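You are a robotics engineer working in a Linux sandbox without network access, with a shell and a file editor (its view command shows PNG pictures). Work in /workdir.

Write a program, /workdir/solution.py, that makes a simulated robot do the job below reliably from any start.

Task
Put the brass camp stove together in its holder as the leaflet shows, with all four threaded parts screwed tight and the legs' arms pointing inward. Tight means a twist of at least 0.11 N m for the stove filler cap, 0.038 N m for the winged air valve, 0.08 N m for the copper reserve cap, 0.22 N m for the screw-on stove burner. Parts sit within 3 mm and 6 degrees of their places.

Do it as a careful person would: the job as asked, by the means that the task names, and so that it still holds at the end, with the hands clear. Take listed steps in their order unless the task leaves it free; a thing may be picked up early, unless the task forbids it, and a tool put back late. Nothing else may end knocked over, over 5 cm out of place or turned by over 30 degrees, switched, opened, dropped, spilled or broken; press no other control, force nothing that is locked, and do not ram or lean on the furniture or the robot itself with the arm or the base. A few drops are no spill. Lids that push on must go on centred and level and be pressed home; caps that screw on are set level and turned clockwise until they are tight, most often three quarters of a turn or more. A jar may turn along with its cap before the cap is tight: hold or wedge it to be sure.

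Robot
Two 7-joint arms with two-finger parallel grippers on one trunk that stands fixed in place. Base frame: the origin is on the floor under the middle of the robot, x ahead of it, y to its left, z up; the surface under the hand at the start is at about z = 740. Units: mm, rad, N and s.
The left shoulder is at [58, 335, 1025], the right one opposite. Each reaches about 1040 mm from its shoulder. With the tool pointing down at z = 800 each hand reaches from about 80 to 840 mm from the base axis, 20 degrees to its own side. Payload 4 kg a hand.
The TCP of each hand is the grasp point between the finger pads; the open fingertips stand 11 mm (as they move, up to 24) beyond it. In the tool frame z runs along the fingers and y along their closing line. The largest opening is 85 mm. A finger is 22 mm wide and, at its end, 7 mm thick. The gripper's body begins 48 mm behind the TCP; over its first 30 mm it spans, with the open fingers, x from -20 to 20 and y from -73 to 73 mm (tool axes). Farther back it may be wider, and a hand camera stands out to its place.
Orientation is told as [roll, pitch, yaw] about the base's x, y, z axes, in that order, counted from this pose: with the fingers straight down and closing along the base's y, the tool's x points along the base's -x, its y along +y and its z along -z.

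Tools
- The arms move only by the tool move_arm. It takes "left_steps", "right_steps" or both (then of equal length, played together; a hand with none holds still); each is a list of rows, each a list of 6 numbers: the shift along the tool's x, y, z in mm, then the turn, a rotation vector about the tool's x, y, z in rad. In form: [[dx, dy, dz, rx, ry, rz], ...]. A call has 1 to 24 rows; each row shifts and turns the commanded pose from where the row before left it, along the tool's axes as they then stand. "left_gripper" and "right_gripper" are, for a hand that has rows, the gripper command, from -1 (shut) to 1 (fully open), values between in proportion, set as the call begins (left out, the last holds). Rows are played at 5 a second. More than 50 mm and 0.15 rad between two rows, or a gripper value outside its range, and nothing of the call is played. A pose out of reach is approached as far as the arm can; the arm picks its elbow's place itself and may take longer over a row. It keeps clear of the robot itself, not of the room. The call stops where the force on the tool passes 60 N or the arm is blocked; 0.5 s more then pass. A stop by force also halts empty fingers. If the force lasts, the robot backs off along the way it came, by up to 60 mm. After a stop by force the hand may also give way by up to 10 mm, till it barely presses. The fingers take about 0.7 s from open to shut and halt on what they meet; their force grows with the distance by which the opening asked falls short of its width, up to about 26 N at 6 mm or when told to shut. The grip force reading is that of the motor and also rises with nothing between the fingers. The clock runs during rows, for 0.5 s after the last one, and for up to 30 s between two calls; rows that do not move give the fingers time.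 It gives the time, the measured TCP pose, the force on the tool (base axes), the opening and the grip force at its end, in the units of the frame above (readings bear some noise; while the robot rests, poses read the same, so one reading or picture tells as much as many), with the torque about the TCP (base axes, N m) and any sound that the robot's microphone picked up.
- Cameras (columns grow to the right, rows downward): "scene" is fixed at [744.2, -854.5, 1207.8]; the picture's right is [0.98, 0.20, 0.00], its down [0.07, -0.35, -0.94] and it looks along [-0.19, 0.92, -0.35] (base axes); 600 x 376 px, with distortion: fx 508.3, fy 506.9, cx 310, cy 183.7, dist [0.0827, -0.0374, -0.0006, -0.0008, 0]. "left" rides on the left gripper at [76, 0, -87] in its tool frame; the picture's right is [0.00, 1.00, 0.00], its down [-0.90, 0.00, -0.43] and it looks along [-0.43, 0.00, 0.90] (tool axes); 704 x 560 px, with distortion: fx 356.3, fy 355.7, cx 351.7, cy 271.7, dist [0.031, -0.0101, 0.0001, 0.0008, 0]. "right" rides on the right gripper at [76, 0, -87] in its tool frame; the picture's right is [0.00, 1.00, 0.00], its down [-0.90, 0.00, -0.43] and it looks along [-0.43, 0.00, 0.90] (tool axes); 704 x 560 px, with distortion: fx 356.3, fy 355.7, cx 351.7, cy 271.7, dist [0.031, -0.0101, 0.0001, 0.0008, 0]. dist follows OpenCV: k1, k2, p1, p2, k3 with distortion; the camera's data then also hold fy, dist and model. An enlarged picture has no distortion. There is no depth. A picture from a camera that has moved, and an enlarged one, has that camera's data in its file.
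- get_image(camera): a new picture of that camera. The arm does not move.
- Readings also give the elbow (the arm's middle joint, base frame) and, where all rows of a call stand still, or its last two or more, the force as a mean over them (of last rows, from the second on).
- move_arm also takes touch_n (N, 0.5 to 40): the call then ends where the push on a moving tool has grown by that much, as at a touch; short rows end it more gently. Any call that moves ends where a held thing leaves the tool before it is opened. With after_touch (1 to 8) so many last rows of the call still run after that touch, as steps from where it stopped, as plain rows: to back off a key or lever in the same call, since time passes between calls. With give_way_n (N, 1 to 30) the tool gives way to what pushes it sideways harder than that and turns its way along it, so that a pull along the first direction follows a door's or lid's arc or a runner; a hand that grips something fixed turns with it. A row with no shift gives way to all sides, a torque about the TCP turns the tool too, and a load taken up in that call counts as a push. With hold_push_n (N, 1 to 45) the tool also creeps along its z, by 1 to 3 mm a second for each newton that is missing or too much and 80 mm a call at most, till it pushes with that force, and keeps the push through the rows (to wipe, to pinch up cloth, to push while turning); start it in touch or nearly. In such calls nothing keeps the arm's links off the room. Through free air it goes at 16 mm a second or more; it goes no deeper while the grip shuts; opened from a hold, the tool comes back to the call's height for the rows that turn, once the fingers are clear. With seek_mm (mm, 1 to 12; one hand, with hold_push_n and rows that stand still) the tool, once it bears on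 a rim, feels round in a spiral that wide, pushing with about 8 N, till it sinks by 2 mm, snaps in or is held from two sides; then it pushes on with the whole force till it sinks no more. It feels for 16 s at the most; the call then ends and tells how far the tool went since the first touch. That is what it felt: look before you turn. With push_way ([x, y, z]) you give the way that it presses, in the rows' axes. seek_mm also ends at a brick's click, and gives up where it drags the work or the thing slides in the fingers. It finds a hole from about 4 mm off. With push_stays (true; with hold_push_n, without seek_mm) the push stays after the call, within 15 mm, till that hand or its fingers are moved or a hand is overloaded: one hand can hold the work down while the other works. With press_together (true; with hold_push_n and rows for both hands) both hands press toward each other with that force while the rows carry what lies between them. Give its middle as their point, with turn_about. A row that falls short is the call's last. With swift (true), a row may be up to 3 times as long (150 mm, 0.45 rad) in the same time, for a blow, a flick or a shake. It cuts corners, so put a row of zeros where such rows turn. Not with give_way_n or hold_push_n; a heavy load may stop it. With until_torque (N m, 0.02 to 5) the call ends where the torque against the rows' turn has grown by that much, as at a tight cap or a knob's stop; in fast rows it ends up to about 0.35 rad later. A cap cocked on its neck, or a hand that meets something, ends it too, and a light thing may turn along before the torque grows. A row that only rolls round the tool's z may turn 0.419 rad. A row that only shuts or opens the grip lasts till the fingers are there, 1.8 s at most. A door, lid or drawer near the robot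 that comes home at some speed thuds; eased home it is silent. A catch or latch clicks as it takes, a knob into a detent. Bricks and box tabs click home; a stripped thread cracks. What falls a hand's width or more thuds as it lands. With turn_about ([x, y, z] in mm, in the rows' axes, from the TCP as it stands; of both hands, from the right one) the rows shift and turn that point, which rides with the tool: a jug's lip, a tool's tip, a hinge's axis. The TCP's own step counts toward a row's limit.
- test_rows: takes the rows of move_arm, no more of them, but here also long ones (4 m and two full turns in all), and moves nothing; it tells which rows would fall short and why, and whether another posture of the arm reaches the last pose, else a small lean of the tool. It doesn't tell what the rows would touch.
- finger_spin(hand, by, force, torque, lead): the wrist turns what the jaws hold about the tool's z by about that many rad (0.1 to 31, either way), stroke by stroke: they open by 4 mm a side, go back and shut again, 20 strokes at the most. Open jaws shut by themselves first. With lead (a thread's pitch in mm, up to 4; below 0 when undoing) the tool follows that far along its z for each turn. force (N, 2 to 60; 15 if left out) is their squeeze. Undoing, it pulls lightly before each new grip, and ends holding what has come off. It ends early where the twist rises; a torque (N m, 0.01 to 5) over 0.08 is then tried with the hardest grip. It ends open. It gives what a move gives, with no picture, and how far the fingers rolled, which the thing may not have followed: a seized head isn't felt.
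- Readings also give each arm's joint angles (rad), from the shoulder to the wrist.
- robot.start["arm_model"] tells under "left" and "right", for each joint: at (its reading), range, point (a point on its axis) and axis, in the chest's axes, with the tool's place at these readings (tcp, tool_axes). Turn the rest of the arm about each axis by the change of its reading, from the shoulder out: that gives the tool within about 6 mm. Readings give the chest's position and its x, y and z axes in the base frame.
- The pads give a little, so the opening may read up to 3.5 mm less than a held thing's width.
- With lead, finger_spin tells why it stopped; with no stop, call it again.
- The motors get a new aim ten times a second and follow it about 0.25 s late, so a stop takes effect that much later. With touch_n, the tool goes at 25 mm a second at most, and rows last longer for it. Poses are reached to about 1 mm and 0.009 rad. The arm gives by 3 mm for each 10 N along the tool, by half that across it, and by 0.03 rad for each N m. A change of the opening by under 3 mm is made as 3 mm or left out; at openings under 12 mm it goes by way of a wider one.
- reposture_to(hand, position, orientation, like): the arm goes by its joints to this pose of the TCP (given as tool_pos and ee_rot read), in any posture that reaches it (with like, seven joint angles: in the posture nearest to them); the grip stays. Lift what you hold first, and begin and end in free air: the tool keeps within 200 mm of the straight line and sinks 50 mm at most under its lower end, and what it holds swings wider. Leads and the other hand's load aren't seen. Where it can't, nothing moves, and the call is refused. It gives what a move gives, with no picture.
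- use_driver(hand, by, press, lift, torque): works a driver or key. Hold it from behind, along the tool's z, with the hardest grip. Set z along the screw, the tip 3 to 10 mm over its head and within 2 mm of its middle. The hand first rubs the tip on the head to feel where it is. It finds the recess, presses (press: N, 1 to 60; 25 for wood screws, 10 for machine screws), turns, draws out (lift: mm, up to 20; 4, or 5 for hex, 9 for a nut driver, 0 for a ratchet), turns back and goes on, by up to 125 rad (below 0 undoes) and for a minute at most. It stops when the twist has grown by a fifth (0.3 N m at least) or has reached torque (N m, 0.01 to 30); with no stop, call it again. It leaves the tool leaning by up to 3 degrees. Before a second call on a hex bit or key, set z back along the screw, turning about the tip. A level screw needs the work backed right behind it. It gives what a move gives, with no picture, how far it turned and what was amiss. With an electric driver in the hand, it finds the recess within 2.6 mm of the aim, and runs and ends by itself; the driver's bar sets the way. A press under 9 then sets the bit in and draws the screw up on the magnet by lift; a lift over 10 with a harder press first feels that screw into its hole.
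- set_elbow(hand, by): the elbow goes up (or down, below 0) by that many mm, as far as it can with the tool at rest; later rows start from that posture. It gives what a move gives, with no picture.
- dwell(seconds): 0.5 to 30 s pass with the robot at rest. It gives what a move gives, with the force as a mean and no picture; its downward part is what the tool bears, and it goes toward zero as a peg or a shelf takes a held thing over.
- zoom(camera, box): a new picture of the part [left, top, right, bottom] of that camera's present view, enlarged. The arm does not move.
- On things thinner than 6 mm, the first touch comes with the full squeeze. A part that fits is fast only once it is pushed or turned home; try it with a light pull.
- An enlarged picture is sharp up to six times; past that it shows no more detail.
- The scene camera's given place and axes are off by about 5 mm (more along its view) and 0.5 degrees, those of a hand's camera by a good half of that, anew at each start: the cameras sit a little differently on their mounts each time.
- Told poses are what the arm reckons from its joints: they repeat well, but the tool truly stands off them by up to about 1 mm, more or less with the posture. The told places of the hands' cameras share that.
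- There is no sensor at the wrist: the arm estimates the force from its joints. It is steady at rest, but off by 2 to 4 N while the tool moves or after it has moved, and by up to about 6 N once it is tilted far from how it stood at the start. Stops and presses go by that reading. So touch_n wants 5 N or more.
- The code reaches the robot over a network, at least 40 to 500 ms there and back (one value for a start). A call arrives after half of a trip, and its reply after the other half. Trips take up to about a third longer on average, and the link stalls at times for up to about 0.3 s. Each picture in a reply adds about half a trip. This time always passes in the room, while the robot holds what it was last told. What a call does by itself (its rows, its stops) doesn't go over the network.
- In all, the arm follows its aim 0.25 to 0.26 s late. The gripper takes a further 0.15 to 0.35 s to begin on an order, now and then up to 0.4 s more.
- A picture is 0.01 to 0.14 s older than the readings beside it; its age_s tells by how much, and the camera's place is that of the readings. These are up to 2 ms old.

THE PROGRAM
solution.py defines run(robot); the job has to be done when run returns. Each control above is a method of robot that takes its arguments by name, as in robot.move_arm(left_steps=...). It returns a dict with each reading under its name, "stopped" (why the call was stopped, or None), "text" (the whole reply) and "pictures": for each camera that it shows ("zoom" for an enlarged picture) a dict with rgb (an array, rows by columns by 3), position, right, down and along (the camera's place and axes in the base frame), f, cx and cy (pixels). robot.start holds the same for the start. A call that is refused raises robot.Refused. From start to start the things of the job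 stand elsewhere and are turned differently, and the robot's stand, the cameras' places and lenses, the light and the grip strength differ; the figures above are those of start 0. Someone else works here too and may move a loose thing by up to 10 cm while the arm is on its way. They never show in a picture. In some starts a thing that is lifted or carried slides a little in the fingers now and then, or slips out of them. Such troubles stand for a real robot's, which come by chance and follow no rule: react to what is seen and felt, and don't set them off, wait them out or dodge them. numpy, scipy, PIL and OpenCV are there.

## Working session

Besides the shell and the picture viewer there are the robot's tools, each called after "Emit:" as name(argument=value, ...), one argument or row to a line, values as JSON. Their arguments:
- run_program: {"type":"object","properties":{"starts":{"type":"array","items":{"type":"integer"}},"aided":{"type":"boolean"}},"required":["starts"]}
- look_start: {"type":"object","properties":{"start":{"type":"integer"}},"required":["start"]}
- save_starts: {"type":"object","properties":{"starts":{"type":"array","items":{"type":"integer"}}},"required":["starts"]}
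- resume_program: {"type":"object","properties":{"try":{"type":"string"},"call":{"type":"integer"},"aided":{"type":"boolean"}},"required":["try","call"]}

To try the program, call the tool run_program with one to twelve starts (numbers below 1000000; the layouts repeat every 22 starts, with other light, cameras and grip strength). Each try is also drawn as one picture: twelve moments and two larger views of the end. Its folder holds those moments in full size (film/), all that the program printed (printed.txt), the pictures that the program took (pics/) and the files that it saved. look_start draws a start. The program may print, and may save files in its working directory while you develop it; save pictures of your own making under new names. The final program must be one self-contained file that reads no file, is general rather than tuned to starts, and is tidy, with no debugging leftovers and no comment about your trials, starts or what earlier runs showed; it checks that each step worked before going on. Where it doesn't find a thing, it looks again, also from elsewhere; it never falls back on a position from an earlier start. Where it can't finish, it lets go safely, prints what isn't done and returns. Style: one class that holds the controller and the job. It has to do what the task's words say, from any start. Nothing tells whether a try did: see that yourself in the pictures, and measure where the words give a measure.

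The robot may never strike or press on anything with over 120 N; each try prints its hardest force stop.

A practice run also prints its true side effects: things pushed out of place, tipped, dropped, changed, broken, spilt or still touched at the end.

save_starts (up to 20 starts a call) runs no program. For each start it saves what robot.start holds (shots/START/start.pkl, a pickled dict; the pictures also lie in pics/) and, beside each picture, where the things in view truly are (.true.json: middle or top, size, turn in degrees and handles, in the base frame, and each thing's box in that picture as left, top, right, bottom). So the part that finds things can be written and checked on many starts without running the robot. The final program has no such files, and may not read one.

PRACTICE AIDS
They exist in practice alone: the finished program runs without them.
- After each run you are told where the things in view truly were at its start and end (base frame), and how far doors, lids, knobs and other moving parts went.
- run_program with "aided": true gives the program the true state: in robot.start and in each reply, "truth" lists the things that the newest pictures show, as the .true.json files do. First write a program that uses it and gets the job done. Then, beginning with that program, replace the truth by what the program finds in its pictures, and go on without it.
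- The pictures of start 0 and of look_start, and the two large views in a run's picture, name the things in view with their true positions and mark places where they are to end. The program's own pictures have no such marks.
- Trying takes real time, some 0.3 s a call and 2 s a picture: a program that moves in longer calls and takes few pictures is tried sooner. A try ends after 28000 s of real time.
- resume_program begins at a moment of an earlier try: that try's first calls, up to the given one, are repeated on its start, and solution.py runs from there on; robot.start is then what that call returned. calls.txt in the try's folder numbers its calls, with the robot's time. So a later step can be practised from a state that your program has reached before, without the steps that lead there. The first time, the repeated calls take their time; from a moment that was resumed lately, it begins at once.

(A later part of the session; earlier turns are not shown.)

```bash
cd /workdir; cat src/40_vision.py
```

```text
# ---------------------------------------------------------------- finding shapes in pictures

CELL = 2.5


def make_view(picture, screen=()):
    """A picture ready for measuring; screen holds the solids of the hand that may be in it."""
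    u, _, v = np.linalg.svd(np.c_[picture["right"], picture["down"], picture["along"]])
    levels = [cv2.GaussianBlur(np.log(picture["rgb"].astype(np.float32) + 20), (0, 0), .6)]
    for _ in range(4):
        levels.append(cv2.pyrDown(levels[-1]))
    return Record(pose=frame(picture["position"], u @ v), levels=levels, maps={}, white=np.zeros(3), screen=screen,
                  f=np.array([picture["f"], picture.get("fy", picture["f"])]),
                  centre=np.array([picture["cx"], picture["cy"]]), bend=picture.get("dist", (0, 0))[:2],
                  size=np.array(picture["rgb"].shape[1::-1]))


def project(view, points):
    p = (points - view.pose[:3, 3]) @ view.pose[:3, :3]
    flat = p[..., :2] / np.maximum(p[..., 2:], 1)
    r2 = np.minimum((flat * flat).sum(-1, keepdims=True), 2)
    return flat * (1 + view.bend[0] * r2 + view.bend[1] * r2 * r2) * view.f + view.centre


def shows(view, points, others=()):
    """Tells for each point whether it lies in the picture with nothing before it."""
    uv = project(view, points)
    seen = ((uv > 3) & (uv < view.size - 4)).all(1)
    if seen.any():
        seen[seen] = ~hidden([*view.screen, *others], points[seen], view.pose[:3, 3])
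    return seen


def pixel_size(view, point):
    return max((point - view.pose[:3, 3]) @ view.pose[:3, 2], 50) / view.f[0]


def level_for(view, point, millimetres):
    return int(np.clip(np.log2(millimetres / pixel_size(view, point)) + .3, 0, 4))


def sample(image, uv):
    grid = uv.reshape(-1, uv.shape[-2], 2).astype(np.float32)
    values = cv2.remap(image, grid, None, cv2.INTER_LINEAR, borderMode=cv2.BORDER_REPLICATE)
    return values.reshape(*uv.shape[:-1], -1)


def in_the_way(view, point, size, solids):
    """Those solids that stand near the line of sight to a thing of this size."""
    line = point + np.linspace(0, 1, 16)[:, None] * unit(view.pose[:3, 3] - point) * 240
    return [s for s in solids if distance([s], line).min() < size + 10]


def visible_outline(thing, pose, view, others):
    points, across = outline(thing, pose, view.pose[:3, 3])
    seen = shows(view, points + unit(view.pose[:3, 3] - points) * 2.5, others) if len(points) else []
    return points[seen], across[seen]


def edges_near(view, points, across, step):
    """Offsets and strengths of the picture's edges on short lines across the given edge points."""
    middle = points.mean(0)
    step = max(step, .75 * pixel_size(view, middle))
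    level = level_for(view, middle, step)
    along = np.cross(unit(view.pose[:3, 3] - points), across)
    k = np.arange(-9, 10)
    uv = project(view, points)
    du, dv = (project(view, points + way * step) - uv for way in (across, along))
    grid = uv[:, None, None] + k[:, None, None] * du[:, None, None] + np.arange(-2, 3)[:, None] * dv[:, None, None]
    values = sample(view.levels[level], grid.reshape(len(points), -1, 2) / 2 ** level)
    values = values.reshape(len(points), len(k), 5, 3).mean(2)
    slope = np.linalg.norm(values[:, 2:] - values[:, :-2], axis=-1)
    a, b, c = slope[:, 1:-3], slope[:, 2:-2], slope[:, 3:-1]
    rise = np.maximum(b - np.minimum(slope[:, :-4], slope[:, 4:]), 0) * ((b >= a) & (b > c))
    offsets = (k[3:-3] + np.clip(.5 * (a - c) / np.minimum(a - 2 * b + c, -1e-6), -.5, .5)) * step
    return offsets, rise ** 2 / (rise ** 2 + .06 ** 2), step


def fit(thing, pose, views, freedom, steps, others=(), axes=np.eye(3), swell=.1):
    """Moves a shape until its edges lie on those in the pictures.

    freedom is how far it may be off: three shifts (mm) and three turns (degrees), in the given axes;
    swell is how much wider or narrower than it is the shape may look.
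    The result tells the share of its edges that were found, and their surplus over those that were not.
    """
    stiff = (np.r_[np.array(freedom) * np.repeat([1, np.pi / 180], 3), swell] + 1e-5) ** -2
    size = np.linalg.norm(thing.points - thing.middle, axis=1).max()
    blocks = [in_the_way(view, apply(pose, thing.middle), size, others) for view in views]
    moved = np.zeros(7)
    for step in steps:
        middle = apply(pose, thing.middle)
        rows = []
        for view, block in zip(views, blocks):
            points, across = visible_outline(thing, pose, view, block)
            if len(points) > 5:
                offsets, strengths, used = edges_near(view, points, across, step)
                rows.append(np.c_[across @ axes, np.cross(points - middle, across) @ axes, np.ones(len(points)),
                                  np.full(len(points), used), offsets, strengths])
        if not rows:
            return Record(pose=pose, share=0.0, surplus=0.0, count=0)
        rates, used, offsets, strengths = np.split(np.vstack(rows), [7, 8, 21], axis=1)
        change = np.zeros(7)
        for width in (2.4, 1.8, 1.4, 1.1, 1.0):
            pull = strengths * np.exp(-.5 * ((offsets - (rates @ change)[:, None]) / (width * used)) ** 2)
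            total = pull.sum(1)
            weight = total / (total + .15) / (4 * used[:, 0] ** 2)
            aim = (pull * offsets).sum(1) / (total + 1e-9)
            change = np.linalg.solve(rates.T @ (rates * weight[:, None]) + np.diag(stiff),
                                     rates.T @ (weight * aim) - stiff * moved)
        moved[:6] += change[:6]
        turn = Rotation.from_rotvec(axes @ change[3:6]).as_matrix()
        pose = frame(middle + axes @ change[:3], turn) @ frame(-middle) @ pose
    found = pull.max(1)
    return Record(pose=pose, share=float(found.mean()), surplus=float((found - .4).sum()), count=len(found))


def edge_maps(view, level):
    """For eight directions, how much each pixel looks like an edge across that direction."""
    if level not in view.maps:
        gx, gy = (cv2.Sobel(view.levels[level], -1, *order) / 4 for order in ((1, 0), (0, 1)))
        xx, xy, yy = (gx * gx).sum(2), (gx * gy).sum(2), (gy * gy).sum(2)
        power = xx + yy + 1e-9
        maps = [((xx * c * c + 2 * xy * c * s + yy * s * s) / power) ** 4 * power / (power + .12 ** 2)
                for c, s in ((np.cos(at), np.sin(at)) for at in np.arange(8) * np.pi / 8)]
        view.maps[level] = np.pad(255 * np.array(maps), ((0, 0), (1, 1), (1, 1)), constant_values=50).astype(np.uint8)
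    return view.maps[level]


def search(thing, poses, shifts, views, grain, others=(), keep=4):
    """Tries each pose with each shift and gives the best few; grain is the spacing of the shifts."""
    middle = apply(poses[0], thing.middle) + shifts.mean(0)
    size = np.linalg.norm(thing.points - thing.middle, axis=1).max()
    blocks = [in_the_way(view, middle, size, others) for view in views]
    ranked = []
    for pose in poses:
        total, weight = np.zeros(len(shifts)), .3
        for view, block in zip(views, blocks):
            points, across = outline(thing, pose, view.pose[:3, 3])
            every = max(1, len(points) // 70)
            points, across = points[::every], across[::every]
            seen = shows(view, points + unit(view.pose[:3, 3] - points) * (2.5 + 2 * grain), block)
            if seen.sum() < 6:
                continue
            points, across = points[seen], across[seen]
            level = level_for(view, middle, grain * .7)
            maps = edge_maps(view, level)
            way = project(view, points + across) - project(view, points)
            bins = np.round(np.arctan2(way[:, 1], way[:, 0]) * 8 / np.pi).astype(int) % 8
            uv = np.clip(project(view, points + shifts[:, None]) / 2 ** level + 1.5, 0,
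                         np.array(maps.shape[:0:-1]) - 1).astype(int)
            total += maps[bins, uv[..., 1], uv[..., 0]].sum(1) / 255 / len(seen)
            weight += seen.mean()
        ranked.append((total.max() / weight, shifted(pose, shifts[total.argmax()])))
    ranked.sort(key=lambda entry: -entry[0])
    return [Record(pose=pose, share=share) for share, pose in ranked[:keep]]


def colours(view, points, millimetres):
    """Log colours at the points, with the camera's cast taken out."""
    level = level_for(view, points.mean(0), millimetres)
    uv = project(view, points) / 2 ** level
    rows = np.resize(uv, (-(-len(uv) // 500), 500, 2))
    return sample(view.levels[level], rows).reshape(-1, 3)[:len(uv)] - view.white


def greyest(logs):
    """The middle colour of the greyer half of these."""
    strength = np.linalg.norm(logs - logs.mean(1, keepdims=True), axis=1)
    return np.median(logs[strength <= np.median(strength)], axis=0)


def likeness(colour, logs):
    """How well log colours, counted from the table's grey, suit a material: from 0 to 1."""
    def above(value, limit, soft):
        return 1 / (1 + np.exp(np.clip((limit - value) / soft, -30, 30)))

    red, yellow, light = logs[:, 0] - logs[:, 1], logs[:, 1] - logs[:, 2], logs.mean(1)
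    gold, warmth = yellow - 1.5 * red, red + yellow
    return {"brass": lambda: above(gold, .12, .025) * above(yellow, .25, .04),
            "copper": lambda: above(-gold, .2, .03) * above(red, .2, .03),
            "black": lambda: above(-light, .45, .06) * above(-warmth, -.15, .04),
            "steel": lambda: above(-abs(gold), -.16, .025) * above(-warmth, -.55, .06),
            "wood": lambda: above(warmth, .22, .04) * above(-abs(gold), -.14, .025),
            "green": lambda: above(-red, .15, .03),
            "paper": lambda: above(light, .12, .04) * above(-warmth, -.18, .04)}[colour]()


def vote(colour, points, views, millimetres, others=()):
    """How well each point shows a material in those pictures that see it, and how many do."""
    total, count = np.zeros(len(points)), np.zeros(len(points))
    for view in views:
        seen = shows(view, points, others)
        if seen.any():
            total[seen] += likeness(colour, colours(view, points[seen], millimetres))
            count += seen
    return total, count


def tint(thing, colour, pose, views, others=()):
    """The share of a thing that shows its colour."""
    total, count = vote(colour, apply(pose, thing.core), views, 1, others)
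    return total.sum() / (count.sum() + 3)


def peaks(scores, places, apart, count):
    """Indices of the best places that lie so far apart."""
    scores, found = scores.copy(), []
    while len(found) < count and scores.max(initial=0) > 0:
        found.append(scores.argmax())
        scores[np.linalg.norm(places - places[found[-1]], axis=1) < apart] = 0
    return found


def find_large(thing, colour, base, views, others=(), tries=5):
    """A thing that stands level with its origin at this height, anywhere before the robot."""
    xs, ys = np.arange(100, 1200, 10.0), np.arange(-650, 650, 10.0)
    places, maps = lattice(xs, ys), {}
    layers = np.round(thing.core[:, 2] / 25) * 25
    for layer in set(layers):
        points = places + Z * (base + layer)
        total, count = vote(colour, points, views, 6, others)
        maps[layer] = (total / (count + 1) * (distance(others, points) > 0)).reshape(len(xs), -1)
    scores = []
    for yaw in range(0, 360, 10):
        cells = np.round(apply(turned(Z, yaw), thing.core)[:, :2] / 10).astype(int)
        scores.append(sum(np.roll(maps[layer], -cell, (0, 1)) for layer, cell in zip(layers, cells)).ravel())
    found, scores = [], np.array(scores)
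    for at in peaks(scores.max(0), places, 80, tries):
        poses = [frame(places[at] + Z * base) @ turned(Z, yaw) for yaw in range(0, 360, 6)]
        found += search(thing, poses, lattice(spread(66, 6), spread(66, 6)), views, 7, others, 3)
    fits = [fit(thing, each.pose, views, (12, 12, 0, 0, 0, 6), (4, 3, 2, 1.5, 1.5), others) for each in found]
    for each in fits:
        each.score = each.share * each.count / (each.count + len(thing.edges) / 4) \
            * tint(thing, colour, each.pose, views, others) ** .5
    return sorted(fits, key=lambda each: -each.score)


def find_leaflet(views, others):
    """The leaflet's pose: of the likely ones that with most paper just inside its outline and least just outside."""
    border = LEAFLET.points
    inward = unit(LEAFLET.middle - border)

    def framing(found):
        inside, outside = (vote("paper", apply(found.pose, border + inward * by), views, 4, others) for by in (12, -20))
        return inside[0].sum() / (inside[1].sum() + 50) - outside[0].sum() / (outside[1].sum() + 1)

    return max(find_large(LEAFLET, "paper", TABLE, views, others, 8), key=lambda each: framing(each) + each.score).pose


def mount_by_fingers(views, mount):
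    """A hand camera's pose in the tool frame, as far as its pictures of the fully open fingers tell."""
    half, tip = FULL_OPENING / 2, fingertip(FULL_OPENING)
    side = [(11, tip - PAD_LENGTH), *((8 + 3 * x, tip - 3 + 3 * z) for x, z, _ in circle(12)[:4])]
    side += [(-x, z) for x, z in reversed(side)]
    fingers = shape([prism(side, at, at + 7, pose=turned(X, 90)) for at in (half, -half - 7)], 1)
    views = [Record(**{**vars(view), "pose": mount, "screen": ()}) for view in views]
    found = search(fingers, [np.eye(4)], lattice(spread(12, 1.5), spread(12, 1.5), spread(18, 3)) @ mount[:3, :3].T,
                   views, 1.5)[0]
    return np.linalg.inv(fit(fingers, found.pose, views, (3, 3, 5, .4, .4, .4), (1.5, 1, .6, .4, .3, .3)).pose) @ mount


def calibrate(views, body, by_fingers):
    """The body's pose and a hand camera's pose in the tool frame, from its pictures of the body from many sides."""
    marks, tips = lattice((-60, 60), (-60, 60), (50, 90)), lattice([0], (-45, 45))
    fits = [fit(BODY, body, [view], (6, 6, 6, 1, 1, 2), (2.5, 1.8, 1.2, .8, .5, .4, .3)) for view in views]
    seen = [project(view, apply(found.pose, marks)) for view, found in zip(views, fits)]

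    def unpack(x):
        mount = CAMERA @ frame(x[4:7], Rotation.from_rotvec(x[7:] / 500).as_matrix())
        for view in views:
            view.pose = view.carrier @ mount
        return frame((*body[:2, 3] + x[1:3], BODY_FOOT + x[3]), body[:3, :3]) @ turned(Z, x[0]), mount

    def misses(x):
        pose, mount = unpack(x)
        points = apply(pose, marks)
        off_tips = (apply(np.linalg.inv(mount), tips) - apply(np.linalg.inv(by_fingers), tips)) * [3, 3, 1.2]
        off_body = [(project(view, points) - uv).ravel() * pixel_size(view, points[0]) * found.share
                    for view, found, uv in zip(views, fits, seen)]
        return np.concatenate([x[3:] / [2, 6, 6, 6, 3, 3, 3], off_tips.ravel(), *off_body])

    return unpack(optimize.least_squares(misses, np.zeros(10), loss="soft_l1", f_scale=.5).x)


def lying(kind, rests, step):
    """Turns that tilt and roll a part as listed and point it every way, about step degrees apart."""
    turns = []
    for tilt, roll in rests:
        count = int(360 * np.sin(np.radians(tilt)) / step)
        ways = np.arange(count) * 360 / count if count else kind.looks
        turns += [turned(Z, way) @ turned(Y, tilt) @ turned(Z, roll) @ frame(-kind.shape.middle) for way in ways]
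    return turns


def best_fits(kind, found, views, grain, others):
    """Fits a part from each of these finds; the fits that explain most come first."""
    freedom = [2 * grain] * 3 + [np.degrees(3 * grain / kind.size)] * 3
    fits = [fit(kind.shape, each.pose, views, freedom, grain * np.array([.6, .45, .3, .2, .15]), others)
            for each in found]
    for each in fits:
        each.tint = tint(kind.shape, kind.colour, each.pose, views, others)
        each.score = each.share * each.count / (each.count + len(kind.shape.edges) / 8) * min(1, .2 + 1.3 * each.tint)
        each.score *= max(1 - 2 * (heights(kind, each.pose, others) < -.5 - grain).mean(), .4)
    return sorted(fits, key=lambda each: -each.score)


def closest_fit(kind, pose, views, others):
    """The pose of a part in close pictures: as expected if that fits well, else any way it may lie there."""
    pose = shifted(pose, Z * max(-np.percentile(heights(kind, pose, others), 10), 0))
    found = best_fits(kind, [Record(pose=pose)], views, 2, others)
    shifts = lattice(spread(12, 2), spread(12, 2), spread(6, 2))
    middle = frame(apply(pose, kind.shape.middle))
    leaning = [(tilt, roll) for tilt in np.linspace(0, 180, 9)[1:-1] for roll in (kind.looks if kind is VALVE else [0])]
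    for rests, step in ((kind.rests, np.clip(340 / kind.size, 5, 22)), (leaning, 22)):
        if found[0].score < .5:
            poses = [middle @ turn for turn in lying(kind, rests, step)]
            found += best_fits(kind, search(kind.shape, poses, shifts, views, 2, others, 5), views, 2, others)
            found.sort(key=lambda each: -each.score)
    best, lead = found[0], 1
    if kind in (RESERVE, INNER, OUTER, CUP, WINDSHIELD):
        flipped = Record(pose=best.pose @ frame(2 * kind.shape.middle) @ turned(X, 180))
        both = [best, *best_fits(kind, [flipped], views, 2, others)]
        signs = [right_way_round(kind, each, views, others) for each in both]
        best, lead = both[np.argmax(signs)], np.ptp(signs)
    best.sure = lead > .12
    return best


def right_way_round(kind, found, views, others):
    """How much speaks for a fit of a round part, against the same fit end for end."""
    if kind is CUP:
        return found.share + .04 * found.pose[2, 2]
    if kind is WINDSHIELD:
        return 1.5 * holes_below(found.pose, views, others)
    return mouth_below(kind, found.pose, views, others)


def mouth_below(kind, pose, views, others):
    """How much the pictures speak for a cap's mouth being at the lower end of this pose, not at the upper one."""
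    total, out = 0.0, circle(36)
    for view, (z, way) in itertools.product(views, ((0, -1), (2 * kind.shape.middle[2], 1))):
        points = apply(pose, out * kind.shape.solids[0].bore + Z * z)
        sights = unit(view.pose[:3, 3] - points)
        facing = way * sights @ pose[:3, 2]
        seen = (facing > .1) & shows(view, points + way * pose[:3, 2], others)
        if seen.sum() > 5:
            across = unit(np.cross(np.cross(out, Z) @ pose[:3, :3].T, sights))
            offsets, strengths, step = edges_near(view, points[seen], across[seen], .35)
            rim = (strengths * np.exp(-(offsets / step) ** 2 / 8)).max(1)
            total -= way * facing[seen] @ (rim - .5) / len(points)
    return total


def holes_below(pose, views, others):
    """How much the windshield's wall looks perforated near its lower end."""
    changes = [0.0]
    for view, radius, height in itertools.product(views, (27.2, 29.3), (9, 11, 16, 18)):
        points = apply(pose, circle(120) * radius + Z * height)
        seen = shows(view, points, [*others, *placed(WINDSHIELD.shape.solids, pose)])
        light = colours(view, points, .5).mean(1)
        changes += list(abs(light - np.roll(light, 2))[seen & np.roll(seen, 2)])
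    return np.percentile(changes, 85)


def held_fit(kind, tool, in_hand, views, others):
    """The pose of a part between the fingers, where it can only slide and turn along the pads."""
    fine = fit(kind.shape, tool @ in_hand, views, (1, .3, 2, .5, 3, 1), (1.2, .8, .5, .3, .25), others, tool[:3, :3])
    poses = [tool @ turned(Y, pivot) @ in_hand for pivot in spread(24, min(6, 200 / kind.size))]
    shifts = lattice(spread(10, 2), [0], spread(14, 2)) @ tool[:3, :3].T
    slid = [fit(kind.shape, each.pose, views, (3, .3, 3, .5, 5, 1), (1.5, 1, .6, .3, .25), others, tool[:3, :3])
            for each in search(kind.shape, poses, shifts, views, 2, others, 2)]
    best = max(slid, key=lambda each: each.surplus)
    return best if best.share > max(1.15 * fine.share, .33) and best.surplus > fine.surplus else fine


def squeezed(planned, actual):
    """A part's pose in the hand once the pads have centred it as planned; along the pads it stays as it was."""
    off = np.linalg.inv(planned) @ actual
    planned = planned @ turned(Z, heading(off[:3, 0] + np.cross(off[:3, 1], Z)))
    off = actual @ np.linalg.inv(planned)
    return frame(off[:3, 3] * [1, 0, 1]) @ turned(Y, np.degrees(turn_between(np.eye(4), off)[1])) @ planned


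def ground(solids, places):
    """The places, set down on the highest wide top under each."""
    places = np.c_[places[:, :2], np.full(len(places), TABLE)]
    for s in solids:
        if s.radius > 100 and s.pose[2, 2] > .99 and s.z[1] - s.z[0] < 20:
            top = s.pose[2, 3] + s.z[1]
            places[(distance([s], places * [1, 1, 0] + Z * (top - .5)) < 0) & (places[:, 2] < top), 2] = top
    return places


def heights(kind, pose, solids):
    """How high the points of a part lie over the tops under them."""
    points = apply(pose, kind.shape.points)
    return (points - ground(solids, points))[:, 2]


def standing_out(image, mask):
    """How far each cell's colour is from the usual one near it; cells at the mask's rim are not judged."""
    filled = np.where(mask[..., None], image, np.median(image[mask], axis=0))
    usual = cv2.medianBlur(np.clip(filled * 80 + 128.5, 0, 255).astype(np.uint8), 39) / 80 - 1.6
    return np.where(cv2.erode(mask.astype(np.uint8), np.ones((5, 5))), np.linalg.norm(image - usual, axis=2), np.inf)


def chart(views, middle, reach, solids):
    """A map of the flat tops round a place: what each picture shows there and how much that stands out in all."""
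    axis = spread(reach, CELL)
    places = ground(solids, middle + lattice(axis, axis)).reshape(len(axis), -1, 3)
    odd, layers = np.full(places.shape[:2], np.inf), []
    for view in views:
        seen = shows(view, places.reshape(-1, 3) + Z, solids).reshape(odd.shape)
        if seen.any():
            image = np.zeros(places.shape, np.float32)
            image[seen] = colours(view, places[seen], CELL * .7)
            layers.append((seen, image[seen]))
            for top in set(places[seen, 2]):
                odd = np.minimum(odd, standing_out(image, seen & (places[..., 2] == top)))
    return Record(views=views, places=places, layers=layers, odd=np.where(odd < 9, np.clip(odd / .25, 0, 1), .4))


def coloured(area, colour):
    """How well each cell of a chart shows a material."""
    total, count = np.zeros(area.odd.shape), np.full(area.odd.shape, .3)
    for seen, logs in area.layers:
        total[seen] += likeness(colour, logs)
        count += seen
    return total / count


def heaps(area):
    """Solids round the heaps of green cloth in a charted area."""
    cloth = cv2.morphologyEx((coloured(area, "green") > .55).astype(np.uint8), cv2.MORPH_OPEN, np.ones((5, 5)))
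    count, labels = cv2.connectedComponents(cloth)
    patches = [area.places[labels == label, :2] for label in range(1, count)]
    return [prism(cells[spatial.ConvexHull(cells).vertices], TABLE, TABLE + 130)
            for cells in patches if len(cells) > 200]


def beyond(corners, points):
    """How far each point lies outside the corners' convex outline, seen from above."""
    walls = spatial.ConvexHull(corners[:, :2]).equations
    return (points[..., :2] @ walls[:, :2].T + walls[:, 2]).max(-1)


def footprint(kind, turn):
    """A filter for a chart that answers to a part's outline with nothing round it."""
    axis = spread(kind.size + 16, CELL)
    away = beyond(apply(turn, kind.shape.points), lattice(axis, axis)).reshape(len(axis), -1)
    inside, halo = away < 1, (away > 6) & (away < 14)
    return inside / inside.sum() - .6 * halo / halo.sum()


def hunt(kind, area, marks, others):
    """The likeliest poses of a part that rests somewhere in a charted area, one for each place."""
    filled = [Record(**{**vars(s), "bore": 0}) for s in others]
    free = np.minimum(*(distance(filled, area.places + Z * height) for height in (7, 16))) > 3
    near_kit = np.interp(beyond(marks, area.places), (60, 140), (1, .4))
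    signs = coloured(area, kind.colour) * (.15 + area.odd) * free * near_kit
    turns = lying(kind, kind.rests, np.clip(400 / kind.size, 6, 24))
    turns = [shifted(turn, -Z * apply(turn, kind.shape.points)[:, 2].min()) for turn in turns]
    lure = np.max([cv2.filter2D(signs, -1, footprint(kind, turn)) for turn in turns], axis=0).ravel()
    places, found = area.places.reshape(-1, 3), []
    shifts = lattice(*[spread(min(6 + kind.size / 3, 21), 3)] * 2, (0, 4, 9))
    for at in peaks(lure, places, min(kind.size + 8, 32), 20 if kind.colour == "steel" else 6):
        views = [view for view in area.views if shows(view, places[at, None] + Z * 10)[0]]
        if views and lure[at] > .25 * lure.max():
            poses = [shifted(turn, places[at]) for turn in turns]
            best = best_fits(kind, search(kind.shape, poses, shifts, views, 3, others, 3), views, 3, others)[0]
            in_the_open = (distance(filled, apply(best.pose, kind.shape.core)) > 0).mean()
            best.promise = best.score * lure[at] ** .5 * in_the_open
            found.append(best)
    middles = np.array([apply(each.pose, kind.shape.middle) for each in found])
    return [found[at] for at in peaks(np.array([each.promise for each in found]), middles, 15, 4)]
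```

```bash
cd /workdir; sed -n 1,340p src/50_job.py
```

```text
# ---------------------------------------------------------------- the job

class StoveJob:
    """Works with one arm at a time and keeps track of where everything is.

    A step that goes wrong raises RuntimeError; the part is then looked for and tried again.
    """

    def __init__(self, robot):
        self.robot, self.reply = robot, dict(robot.start)
        self.hand, self.still, self.held, self.taken_at, self.aim = "left", True, None, None, np.eye(4)
        self.lenses = {camera: make_view(robot.start["pictures"][camera]) for camera in CAMERAS}
        self.mounts = {camera: np.linalg.inv(self.carrier(camera)) @ self.lenses[camera].pose for camera in CAMERAS}
        self.offsets = {camera: np.zeros(3) for camera in CAMERAS}
        self.whites = {camera: np.zeros(3) for camera in CAMERAS}
        self.body, self.fixtures, self.marks = None, [], np.zeros((0, 3))
        self.parts = [Record(kind=kind, seat=kind.seats[ORDER[:i].count(kind)], pose=None, last=None, hole=None,
                             leads=[], failures=[], lain=[], done=False, tight=False) for i, kind in enumerate(ORDER)]

    # ------------------------------------------------------------ moving

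    def call(self, control, **arguments):
        try:
            self.reply.update(getattr(self.robot, control)(**arguments))
        except self.robot.Refused as refusal:
            raise RuntimeError(f"{control} was refused: {refusal}") from refusal
        self.still = control in ("dwell", "zoom")
        if self.held and self.opening() < self.held.width - 4.5:
            part, self.held = self.held, None
            part.pose, part.last = None, self.tool()[:3, 3]
            raise RuntimeError("it slipped in the fingers")
        return self.reply["stopped"]

    def carrier(self, camera):
        """The pose, as the robot tells it, of what a camera is fixed to: a hand's tool or the base."""
        if camera not in SIDES:
            return np.eye(4)
        axes = Rotation.from_euler("xyz", self.reply[camera + "_ee_rot"]).as_matrix()
        return frame(self.reply[camera + "_tool_pos"], axes) @ POINTING_DOWN

    def tool(self):
        return shifted(self.carrier(self.hand), self.offsets[self.hand])

    def opening(self):
        return float(np.clip(self.reply[self.hand + "_finger_gap"], 0, FULL_OPENING))

    def rows(self, rows, **options):
        return self.call("move_arm", **{self.hand + "_steps": np.array(rows, float).tolist()}, **options)

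    def play(self, poses, step=48, **options):
        """Moves from where the tool is through the poses and tells why it stopped, if it did."""
        rows = []
        for start, goal in zip([self.tool(), *poses], poses):
            count = int(max(gap_between(start, goal) / step, turn_size(start, goal) / .146)) + 1
            way = between(start, goal, count)
            rows += [[*(np.linalg.inv(a) @ b)[:3, 3], *turn_between(a, b)] for a, b in zip(way, way[1:])]
        for first in range(0, len(rows), 24):
            if self.rows(rows[first:first + 24], **options):
                break
        return self.reply["stopped"]

    def settle(self, goal):
        """Takes out what is left between the tool and a pose that it has nearly reached."""
        for _ in range(3):
            if gap_between(self.tool(), goal) < .3 and turn_size(self.tool(), goal) < .005:
                break
            self.play([goal], 5)

    def grip(self, opening):
        opening = min(opening, FULL_OPENING)
        if abs(opening - self.opening()) > 2:
            self.rows([np.zeros(6)], **{self.hand + "_gripper": 2 * opening / FULL_OPENING - 1})

    def obstacles(self, *but):
        solids = [*self.fixtures, *(placed(BODY.solids, self.body) if self.body is not None else [])]
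        for part in self.parts:
            if part.pose is not None and not any(part is other for other in (self.held, *but)):
                solids += placed(part.kind.shape.solids, part.pose)
        return solids

    def balls(self):
        balls = hand_balls(self.opening())
        return np.vstack([balls, load_balls(self.held.kind, self.held.in_hand)]) if self.held else balls

    def travel(self, goal):
        """Goes to a pose in free air along a way that is clear of everything known."""
        self.aim = goal
        for attempt in range(3):
            joints = self.reply[self.hand + "_joint angles"]
            if attempt > bool(self.held) or (min(joints[1], joints[5]) < 0 and not self.held):
                self.unwind()
            way = route(self.hand, self.tool(), goal, self.balls(), self.obstacles(), bool(self.held))
            if way is None:
                raise RuntimeError("there is no clear way")
            self.play(way)
            if gap_between(self.tool(), goal) < 6 and turn_size(self.tool(), goal) < .04:
                return
        raise RuntimeError("the arm did not get there")

    def unwind(self):
        """Brings an arm that is wound up back into the posture that the routes are planned for."""
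        high = raised(self.hand, self.tool(), max(1080 - self.tool()[2, 3], 0))
        self.play(route(self.hand, self.tool(), high, self.balls(), self.obstacles(), False) or [high])
        goal = parking(self.hand)
        self.call("reposture_to", hand=self.hand, position=goal[:3, 3].tolist(),
                  orientation=Rotation.from_matrix((goal @ POINTING_DOWN)[:3, :3]).as_euler("xyz").tolist(),
                  like=posture(self.hand, goal[None]).joints[0].tolist())

    def use(self, hand):
        """Parks the other arm and makes this one the working arm."""
        self.hand = next(other for other in SIDES if other != hand)
        if gap_between(self.tool(), parking(self.hand)) > 30:
            self.travel(parking(self.hand))
        self.hand = hand

    # ------------------------------------------------------------ looking

    def snap(self, camera, box):
        if not self.still:
            self.call("dwell", seconds=.5)
        self.call("zoom", camera=camera, box=[int(round(v)) for v in box])
        view = make_view(self.reply["pictures"]["zoom"], placed(hand_solids(self.opening()), self.tool()))
        view.camera, view.carrier = camera, self.carrier(camera)
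        return self.corrected(view)

    def corrected(self, view):
        """The picture with what has been learnt about its camera applied."""
        view.pose = shifted(view.carrier, self.offsets[view.camera]) @ self.mounts[view.camera]
        view.white = self.whites[view.camera]
        return view

    def look(self, point, radius, camera=None):
        """An enlarged picture of what lies within radius of the point, by the working hand or another camera."""
        camera = camera or self.hand
        lens = self.lenses[camera]
        p = apply(np.linalg.inv(self.carrier(camera) @ self.mounts[camera]), point - self.offsets[camera])
        half = lens.size * np.clip(radius * lens.f[0] / max(p[2], 50) / lens.size[1], 1 / 12, 1 / 2)
        corner = np.clip(p[:2] / max(p[2], 50) * lens.f + lens.centre - half, 0, lens.size - 2 * half)
        return self.snap(camera, [*corner, *(corner + 2 * half)])

    def side_view(self, pose, kind):
        """The scene camera's picture of the stove and of a part on or over it."""
        half = max(apply(pose, kind.shape.points)[:, 2].max() - self.body[2, 3], 100) / 2
        return self.look(self.body[:3, 3] + Z * (half + 10), half + 25, "scene")

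    def look_round(self, points, radius, backs, count, but=(), lowest=0, **wishes):
        """Yields pictures of the points from several sides; the hand stays above any part that is not yet found."""
        if any(part.pose is None for part in self.parts):
            lowest = max(lowest, TABLE + 135)
        poses = standpoints(self.hand, points.mean(0), backs, self.balls(), self.obstacles(), lowest)
        for pose in pick_standpoints(self.hand, poses, self.tool(), points, self.obstacles(*but), count + 2, **wishes):
            if count:
                try:
                    self.travel(pose)
                except RuntimeError:
                    continue
                count -= 1
                yield self.look(points.mean(0), radius)

    def overview(self, hand):
        """Pictures of the whole table from well above all that stands on it."""
        self.use(hand)
        width, height = self.lenses[hand].size
        for x, pitch, share in ((540, -28, 1), (420, 12, .57), (560, 0, .57), (700, -18, .57)):
            self.travel(attitude(0, pitch, (x, 10 + 160 * SIDES[hand], 1060)))
            for left in sorted({0, 1 - share}):
                yield self.snap(hand, [left * width, 0, (left + share) * width, share * height])

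    def scan(self, middles):
        """Pictures of the table round each of these places, from two or three sides."""
        for middle in middles:
            self.use(self.handiest(middle))
            yield from self.look_round(middle + lattice((-80, 0, 80), (-80, 0, 80), [15]), 170, (190, 250, 310),
                                       2 if len(middles) > 1 else 3, lowest=925)

    def calibrate(self, hand, earlier):
        """Learns from the fingers and the body how a hand's camera sits; tells where that hand finds the body."""
        self.use(hand)
        points = apply(self.body, [(0, 0, 100), (30, 0, 80), (-30, 0, 80)])
        views = list(self.look_round(points, 105, (110, 170, 260), 4, lowest=925, twist=.8))
        body = self.body
        self.mounts[hand] = by_fingers = mount_by_fingers([self.lenses[hand], *earlier, *views], self.mounts[hand])
        for _ in range(2):
            body, self.mounts[hand] = calibrate([self.corrected(view) for view in views], body, by_fingers)
        if fit(BODY, body, views, (1, 1, 1, .2, .2, 1), (.8, .5)).share < .3:
            raise LookupError("the stove's body was not found")
        return body

    def calibrate_scene(self):
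        view = self.look(self.body[:3, 3] + Z * 45, 90, "scene")
        shifts = lattice(spread(30, 2), spread(30, 2)) @ view.pose[:3, :3].T
        seen = search(BODY_IN_HOLDER, [self.body], shifts, [view], 2)
        seen = fit(BODY, seen[0].pose, [view], (6, 6, 6, .4, .4, .4), (2, 1.5, 1, .7, .5, .4))
        self.mounts["scene"] = self.body @ np.linalg.inv(seen.pose) @ view.pose

    def survey_stove(self):
        """Finds the stove's body and the leaflet, calibrates the cameras and gives the pictures from above."""
        for view in self.lenses.values():
            view.white = greyest(view.levels[3].reshape(-1, 3))
        views = [view for hand in SIDES for view in self.overview(hand)]
        for view in views:
            view.white = self.lenses[view.camera].white
        every = [*self.lenses.values(), *views]
        self.body = find_large(BODY_IN_HOLDER, "brass", BODY_FOOT, every)[0].pose
        ring = np.array([apply(self.body @ turned(Z, at), (radius, 0, -9))
                         for radius in (130, 160, 190) for at in range(0, 360, 6)])
        for camera, lens in self.lenses.items():
            own = [lens, *(view for view in views if view.camera == camera)]
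            greys = [colours(view, ring, 2)[shows(view, ring, self.obstacles())] + view.white for view in own]
            self.whites[camera] = lens.white = greyest(np.vstack(greys))
        every = [*self.lenses.values(), *map(self.corrected, views)]
        leaflet = find_leaflet(every, self.obstacles())
        self.fixtures = [s for x, y in ((8, -8), (-8, -8)) for s in placed(LEAFLET.solids, leaflet @ frame((x, y, 0)))]
        self.fixtures += placed(HOLDER.solids, self.body)
        bodies = {hand: self.calibrate(hand, [view for view in views if view.camera == hand])
                  for hand in reversed(SIDES)}
        self.body = between(*bodies.values(), 2)[1]
        self.body[2, 3] = BODY_FOOT
        self.offsets.update({hand: (self.body - body)[:3, 3] for hand, body in bodies.items()})
        self.fixtures[-len(HOLDER.solids):] = placed(HOLDER.solids, self.body)
        self.marks = apply(self.body, HOLDER.points)
        self.calibrate_scene()
        return [self.corrected(view) for view in views if view.f[0] > 1.2 * self.lenses[view.camera].f[0]]

    def survey_board(self, board, fittings, views):
        """Finds a wooden board and which way round it lies."""
        pose = find_large(board, "wood", TABLE, views, self.obstacles())[0].pose
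        pose = max(pose, pose @ turned(Z, 180),
                   key=lambda each: fit(fittings, each, views, (2, 2, 0, 0, 0, 1), (1.5, 1, .6)).share)
        self.fixtures += placed(board.solids + fittings.solids, pose)
        self.marks = np.vstack([self.marks, apply(pose, board.points)])
        return pose

    def survey(self):
        """Finds the stove, what stands round it and all the loose parts."""
        views = self.survey_stove()
        rack = self.survey_board(RACK, RACK_FITTINGS, views)
        self.survey_board(BOARD, BOARD_FITTINGS, views)
        area = chart(views, self.body[:3, 3], 470, self.obstacles())
        self.fixtures += heaps(area)
        for part, block in zip([part for part in self.parts if part.kind is LEG], LEG_BLOCKS):
            part.pose = part.hole = rack @ block
        for kind in (RING, BURNER, CUP, WINDSHIELD, OUTER, INNER, VALVE, RESERVE, FILLER):
            part = self.parts[ORDER.index(kind)]
            part.leads = [each.pose for each in hunt(kind, area, self.marks, self.obstacles())]
            self.locate(part)

    def handiest(self, point):
        """The hand that gets at a point best; the working one keeps the turn unless the other is much better."""
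        def ease(hand):
            room = posture(hand, attitude(0, 0, point + Z * 60)[None]).span_room[0]
            return min(room, .7) + .45 * (hand == self.hand)
        return max(SIDES, key=ease)

    def inspect(self, part, pose):
        """Looks closely at where a part should be and gives the best fit of it there."""
        kind, middle = part.kind, apply(pose, part.kind.shape.middle)
        self.use(self.handiest(middle))
        points = middle + lattice((-.4, .4), (-.4, .4), [.2]) * kind.size
        views, others, found = [], self.obstacles(part), Record(pose=pose, score=0)
        for view in self.look_round(points, kind.size + 22, kind.size + np.array([85, 130, 175]), 3, [part],
                                    axis=Z if kind is LEG else pose[:3, 2]):
            views.append(view)
            if len(views) > 1:
                found = closest_fit(kind, pose, views, others)
                if found.score > .48 and found.sure:
                    break
        if found.score > .3 and gap_between(found.pose, self.body @ part.seat) < 25:
            views.append(self.side_view(found.pose, kind))
            refined = fit(kind.shape, found.pose, views, (1, 1, 2, 2, 2, 2), (1, .6, .4, .3), others)
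            part.pose = found.pose = refined.pose
            self.refit_body(views)
        return found

    def guesses(self, part):
        """Yields poses in which a part may be: where it was, then what new pictures near and far suggest."""
        if part.pose is not None:
            part.last = part.pose[:3, 3]
            yield part.pose
        elif part.last is not None and np.linalg.norm((part.last - self.body[:3, 3])[:2]) < 110:
            yield self.body @ part.seat
        while part.leads:
            yield part.leads.pop(0)
        everywhere = apply(self.body, lattice((-200, 20, 240), (-150, 90)))
        for middles, reach in ([] if part.last is None else [([part.last], 200)]) + [(everywhere, 470)]:
            middles = ground([], np.array(middles))
            area = chart(list(self.scan(middles)), middles.mean(0), reach, self.obstacles(part))
            yield from (each.pose for each in hunt(part.kind, area, self.marks, self.obstacles(part)))

    def locate(self, part):
        """Finds out exactly how a part lies."""
        fits = []
        for pose in self.guesses(part):
            part.pose = pose
            fits.append(self.inspect(part, pose))
            if max(each.score for each in fits) > (.48 if part.leads else .38):
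                break
        best = max(fits, key=lambda each: each.score, default=None)
        if best is None or best.score < .3:
            part.pose = None
            raise LookupError(f"the {part.kind.name} was not found")
        part.pose, part.leads = best.pose, []

    def refit_body(self, views):
        """Follows the body, which can shift a little in its holder, with all that is mounted on it."""
        others = [s for part in self.parts if part.pose is not None for s in placed(
            part.kind.shape.solids, self.tool() @ part.in_hand if part is self.held else part.pose)]
        near, far = (fit(BODY, self.body, views, (2, 2, 0, 0, 0, 2), steps, others)
                     for steps in ((.5, .4, .3), (1.5, 1, .6, .4, .3)))
        found = far if far.share > near.share + .04 else near
        if found.share > .2 and found.count > 40:
            body = found.pose if gap_between(found.pose, self.body) > 1.8 else between(self.body, found.pose, 2)[1]
            for part in self.parts:
                if part.done:
                    part.pose = body @ np.linalg.inv(self.body) @ part.pose
            self.body = body
        return found

    def refit_held(self, views):
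        """Measures how the held part sits between the fingers."""
        part, tool = self.held, self.tool()
        found = held_fit(part.kind, tool, part.in_hand, views, self.obstacles())
        if found.share > .25:
            part.in_hand = np.linalg.inv(tool) @ found.pose
        return found

    # ------------------------------------------------------------ handling

    def arms(self, part):
        """What the planning has to know of each arm: where it starts, what speaks against it and where it failed."""
        arms = []
        for hand in SIDES:
            failures = [pose for other, pose in part.failures if other == hand]
            start = self.tool() if hand == self.hand else attitude(0, 0, part.pose[:3, 3] + Z * 100)
            extra = 8 * (hand != self.hand) + 4 * len(failures)
            arms.append(Record(hand=hand, start=start, failures=failures, extra=extra))
        return arms
```

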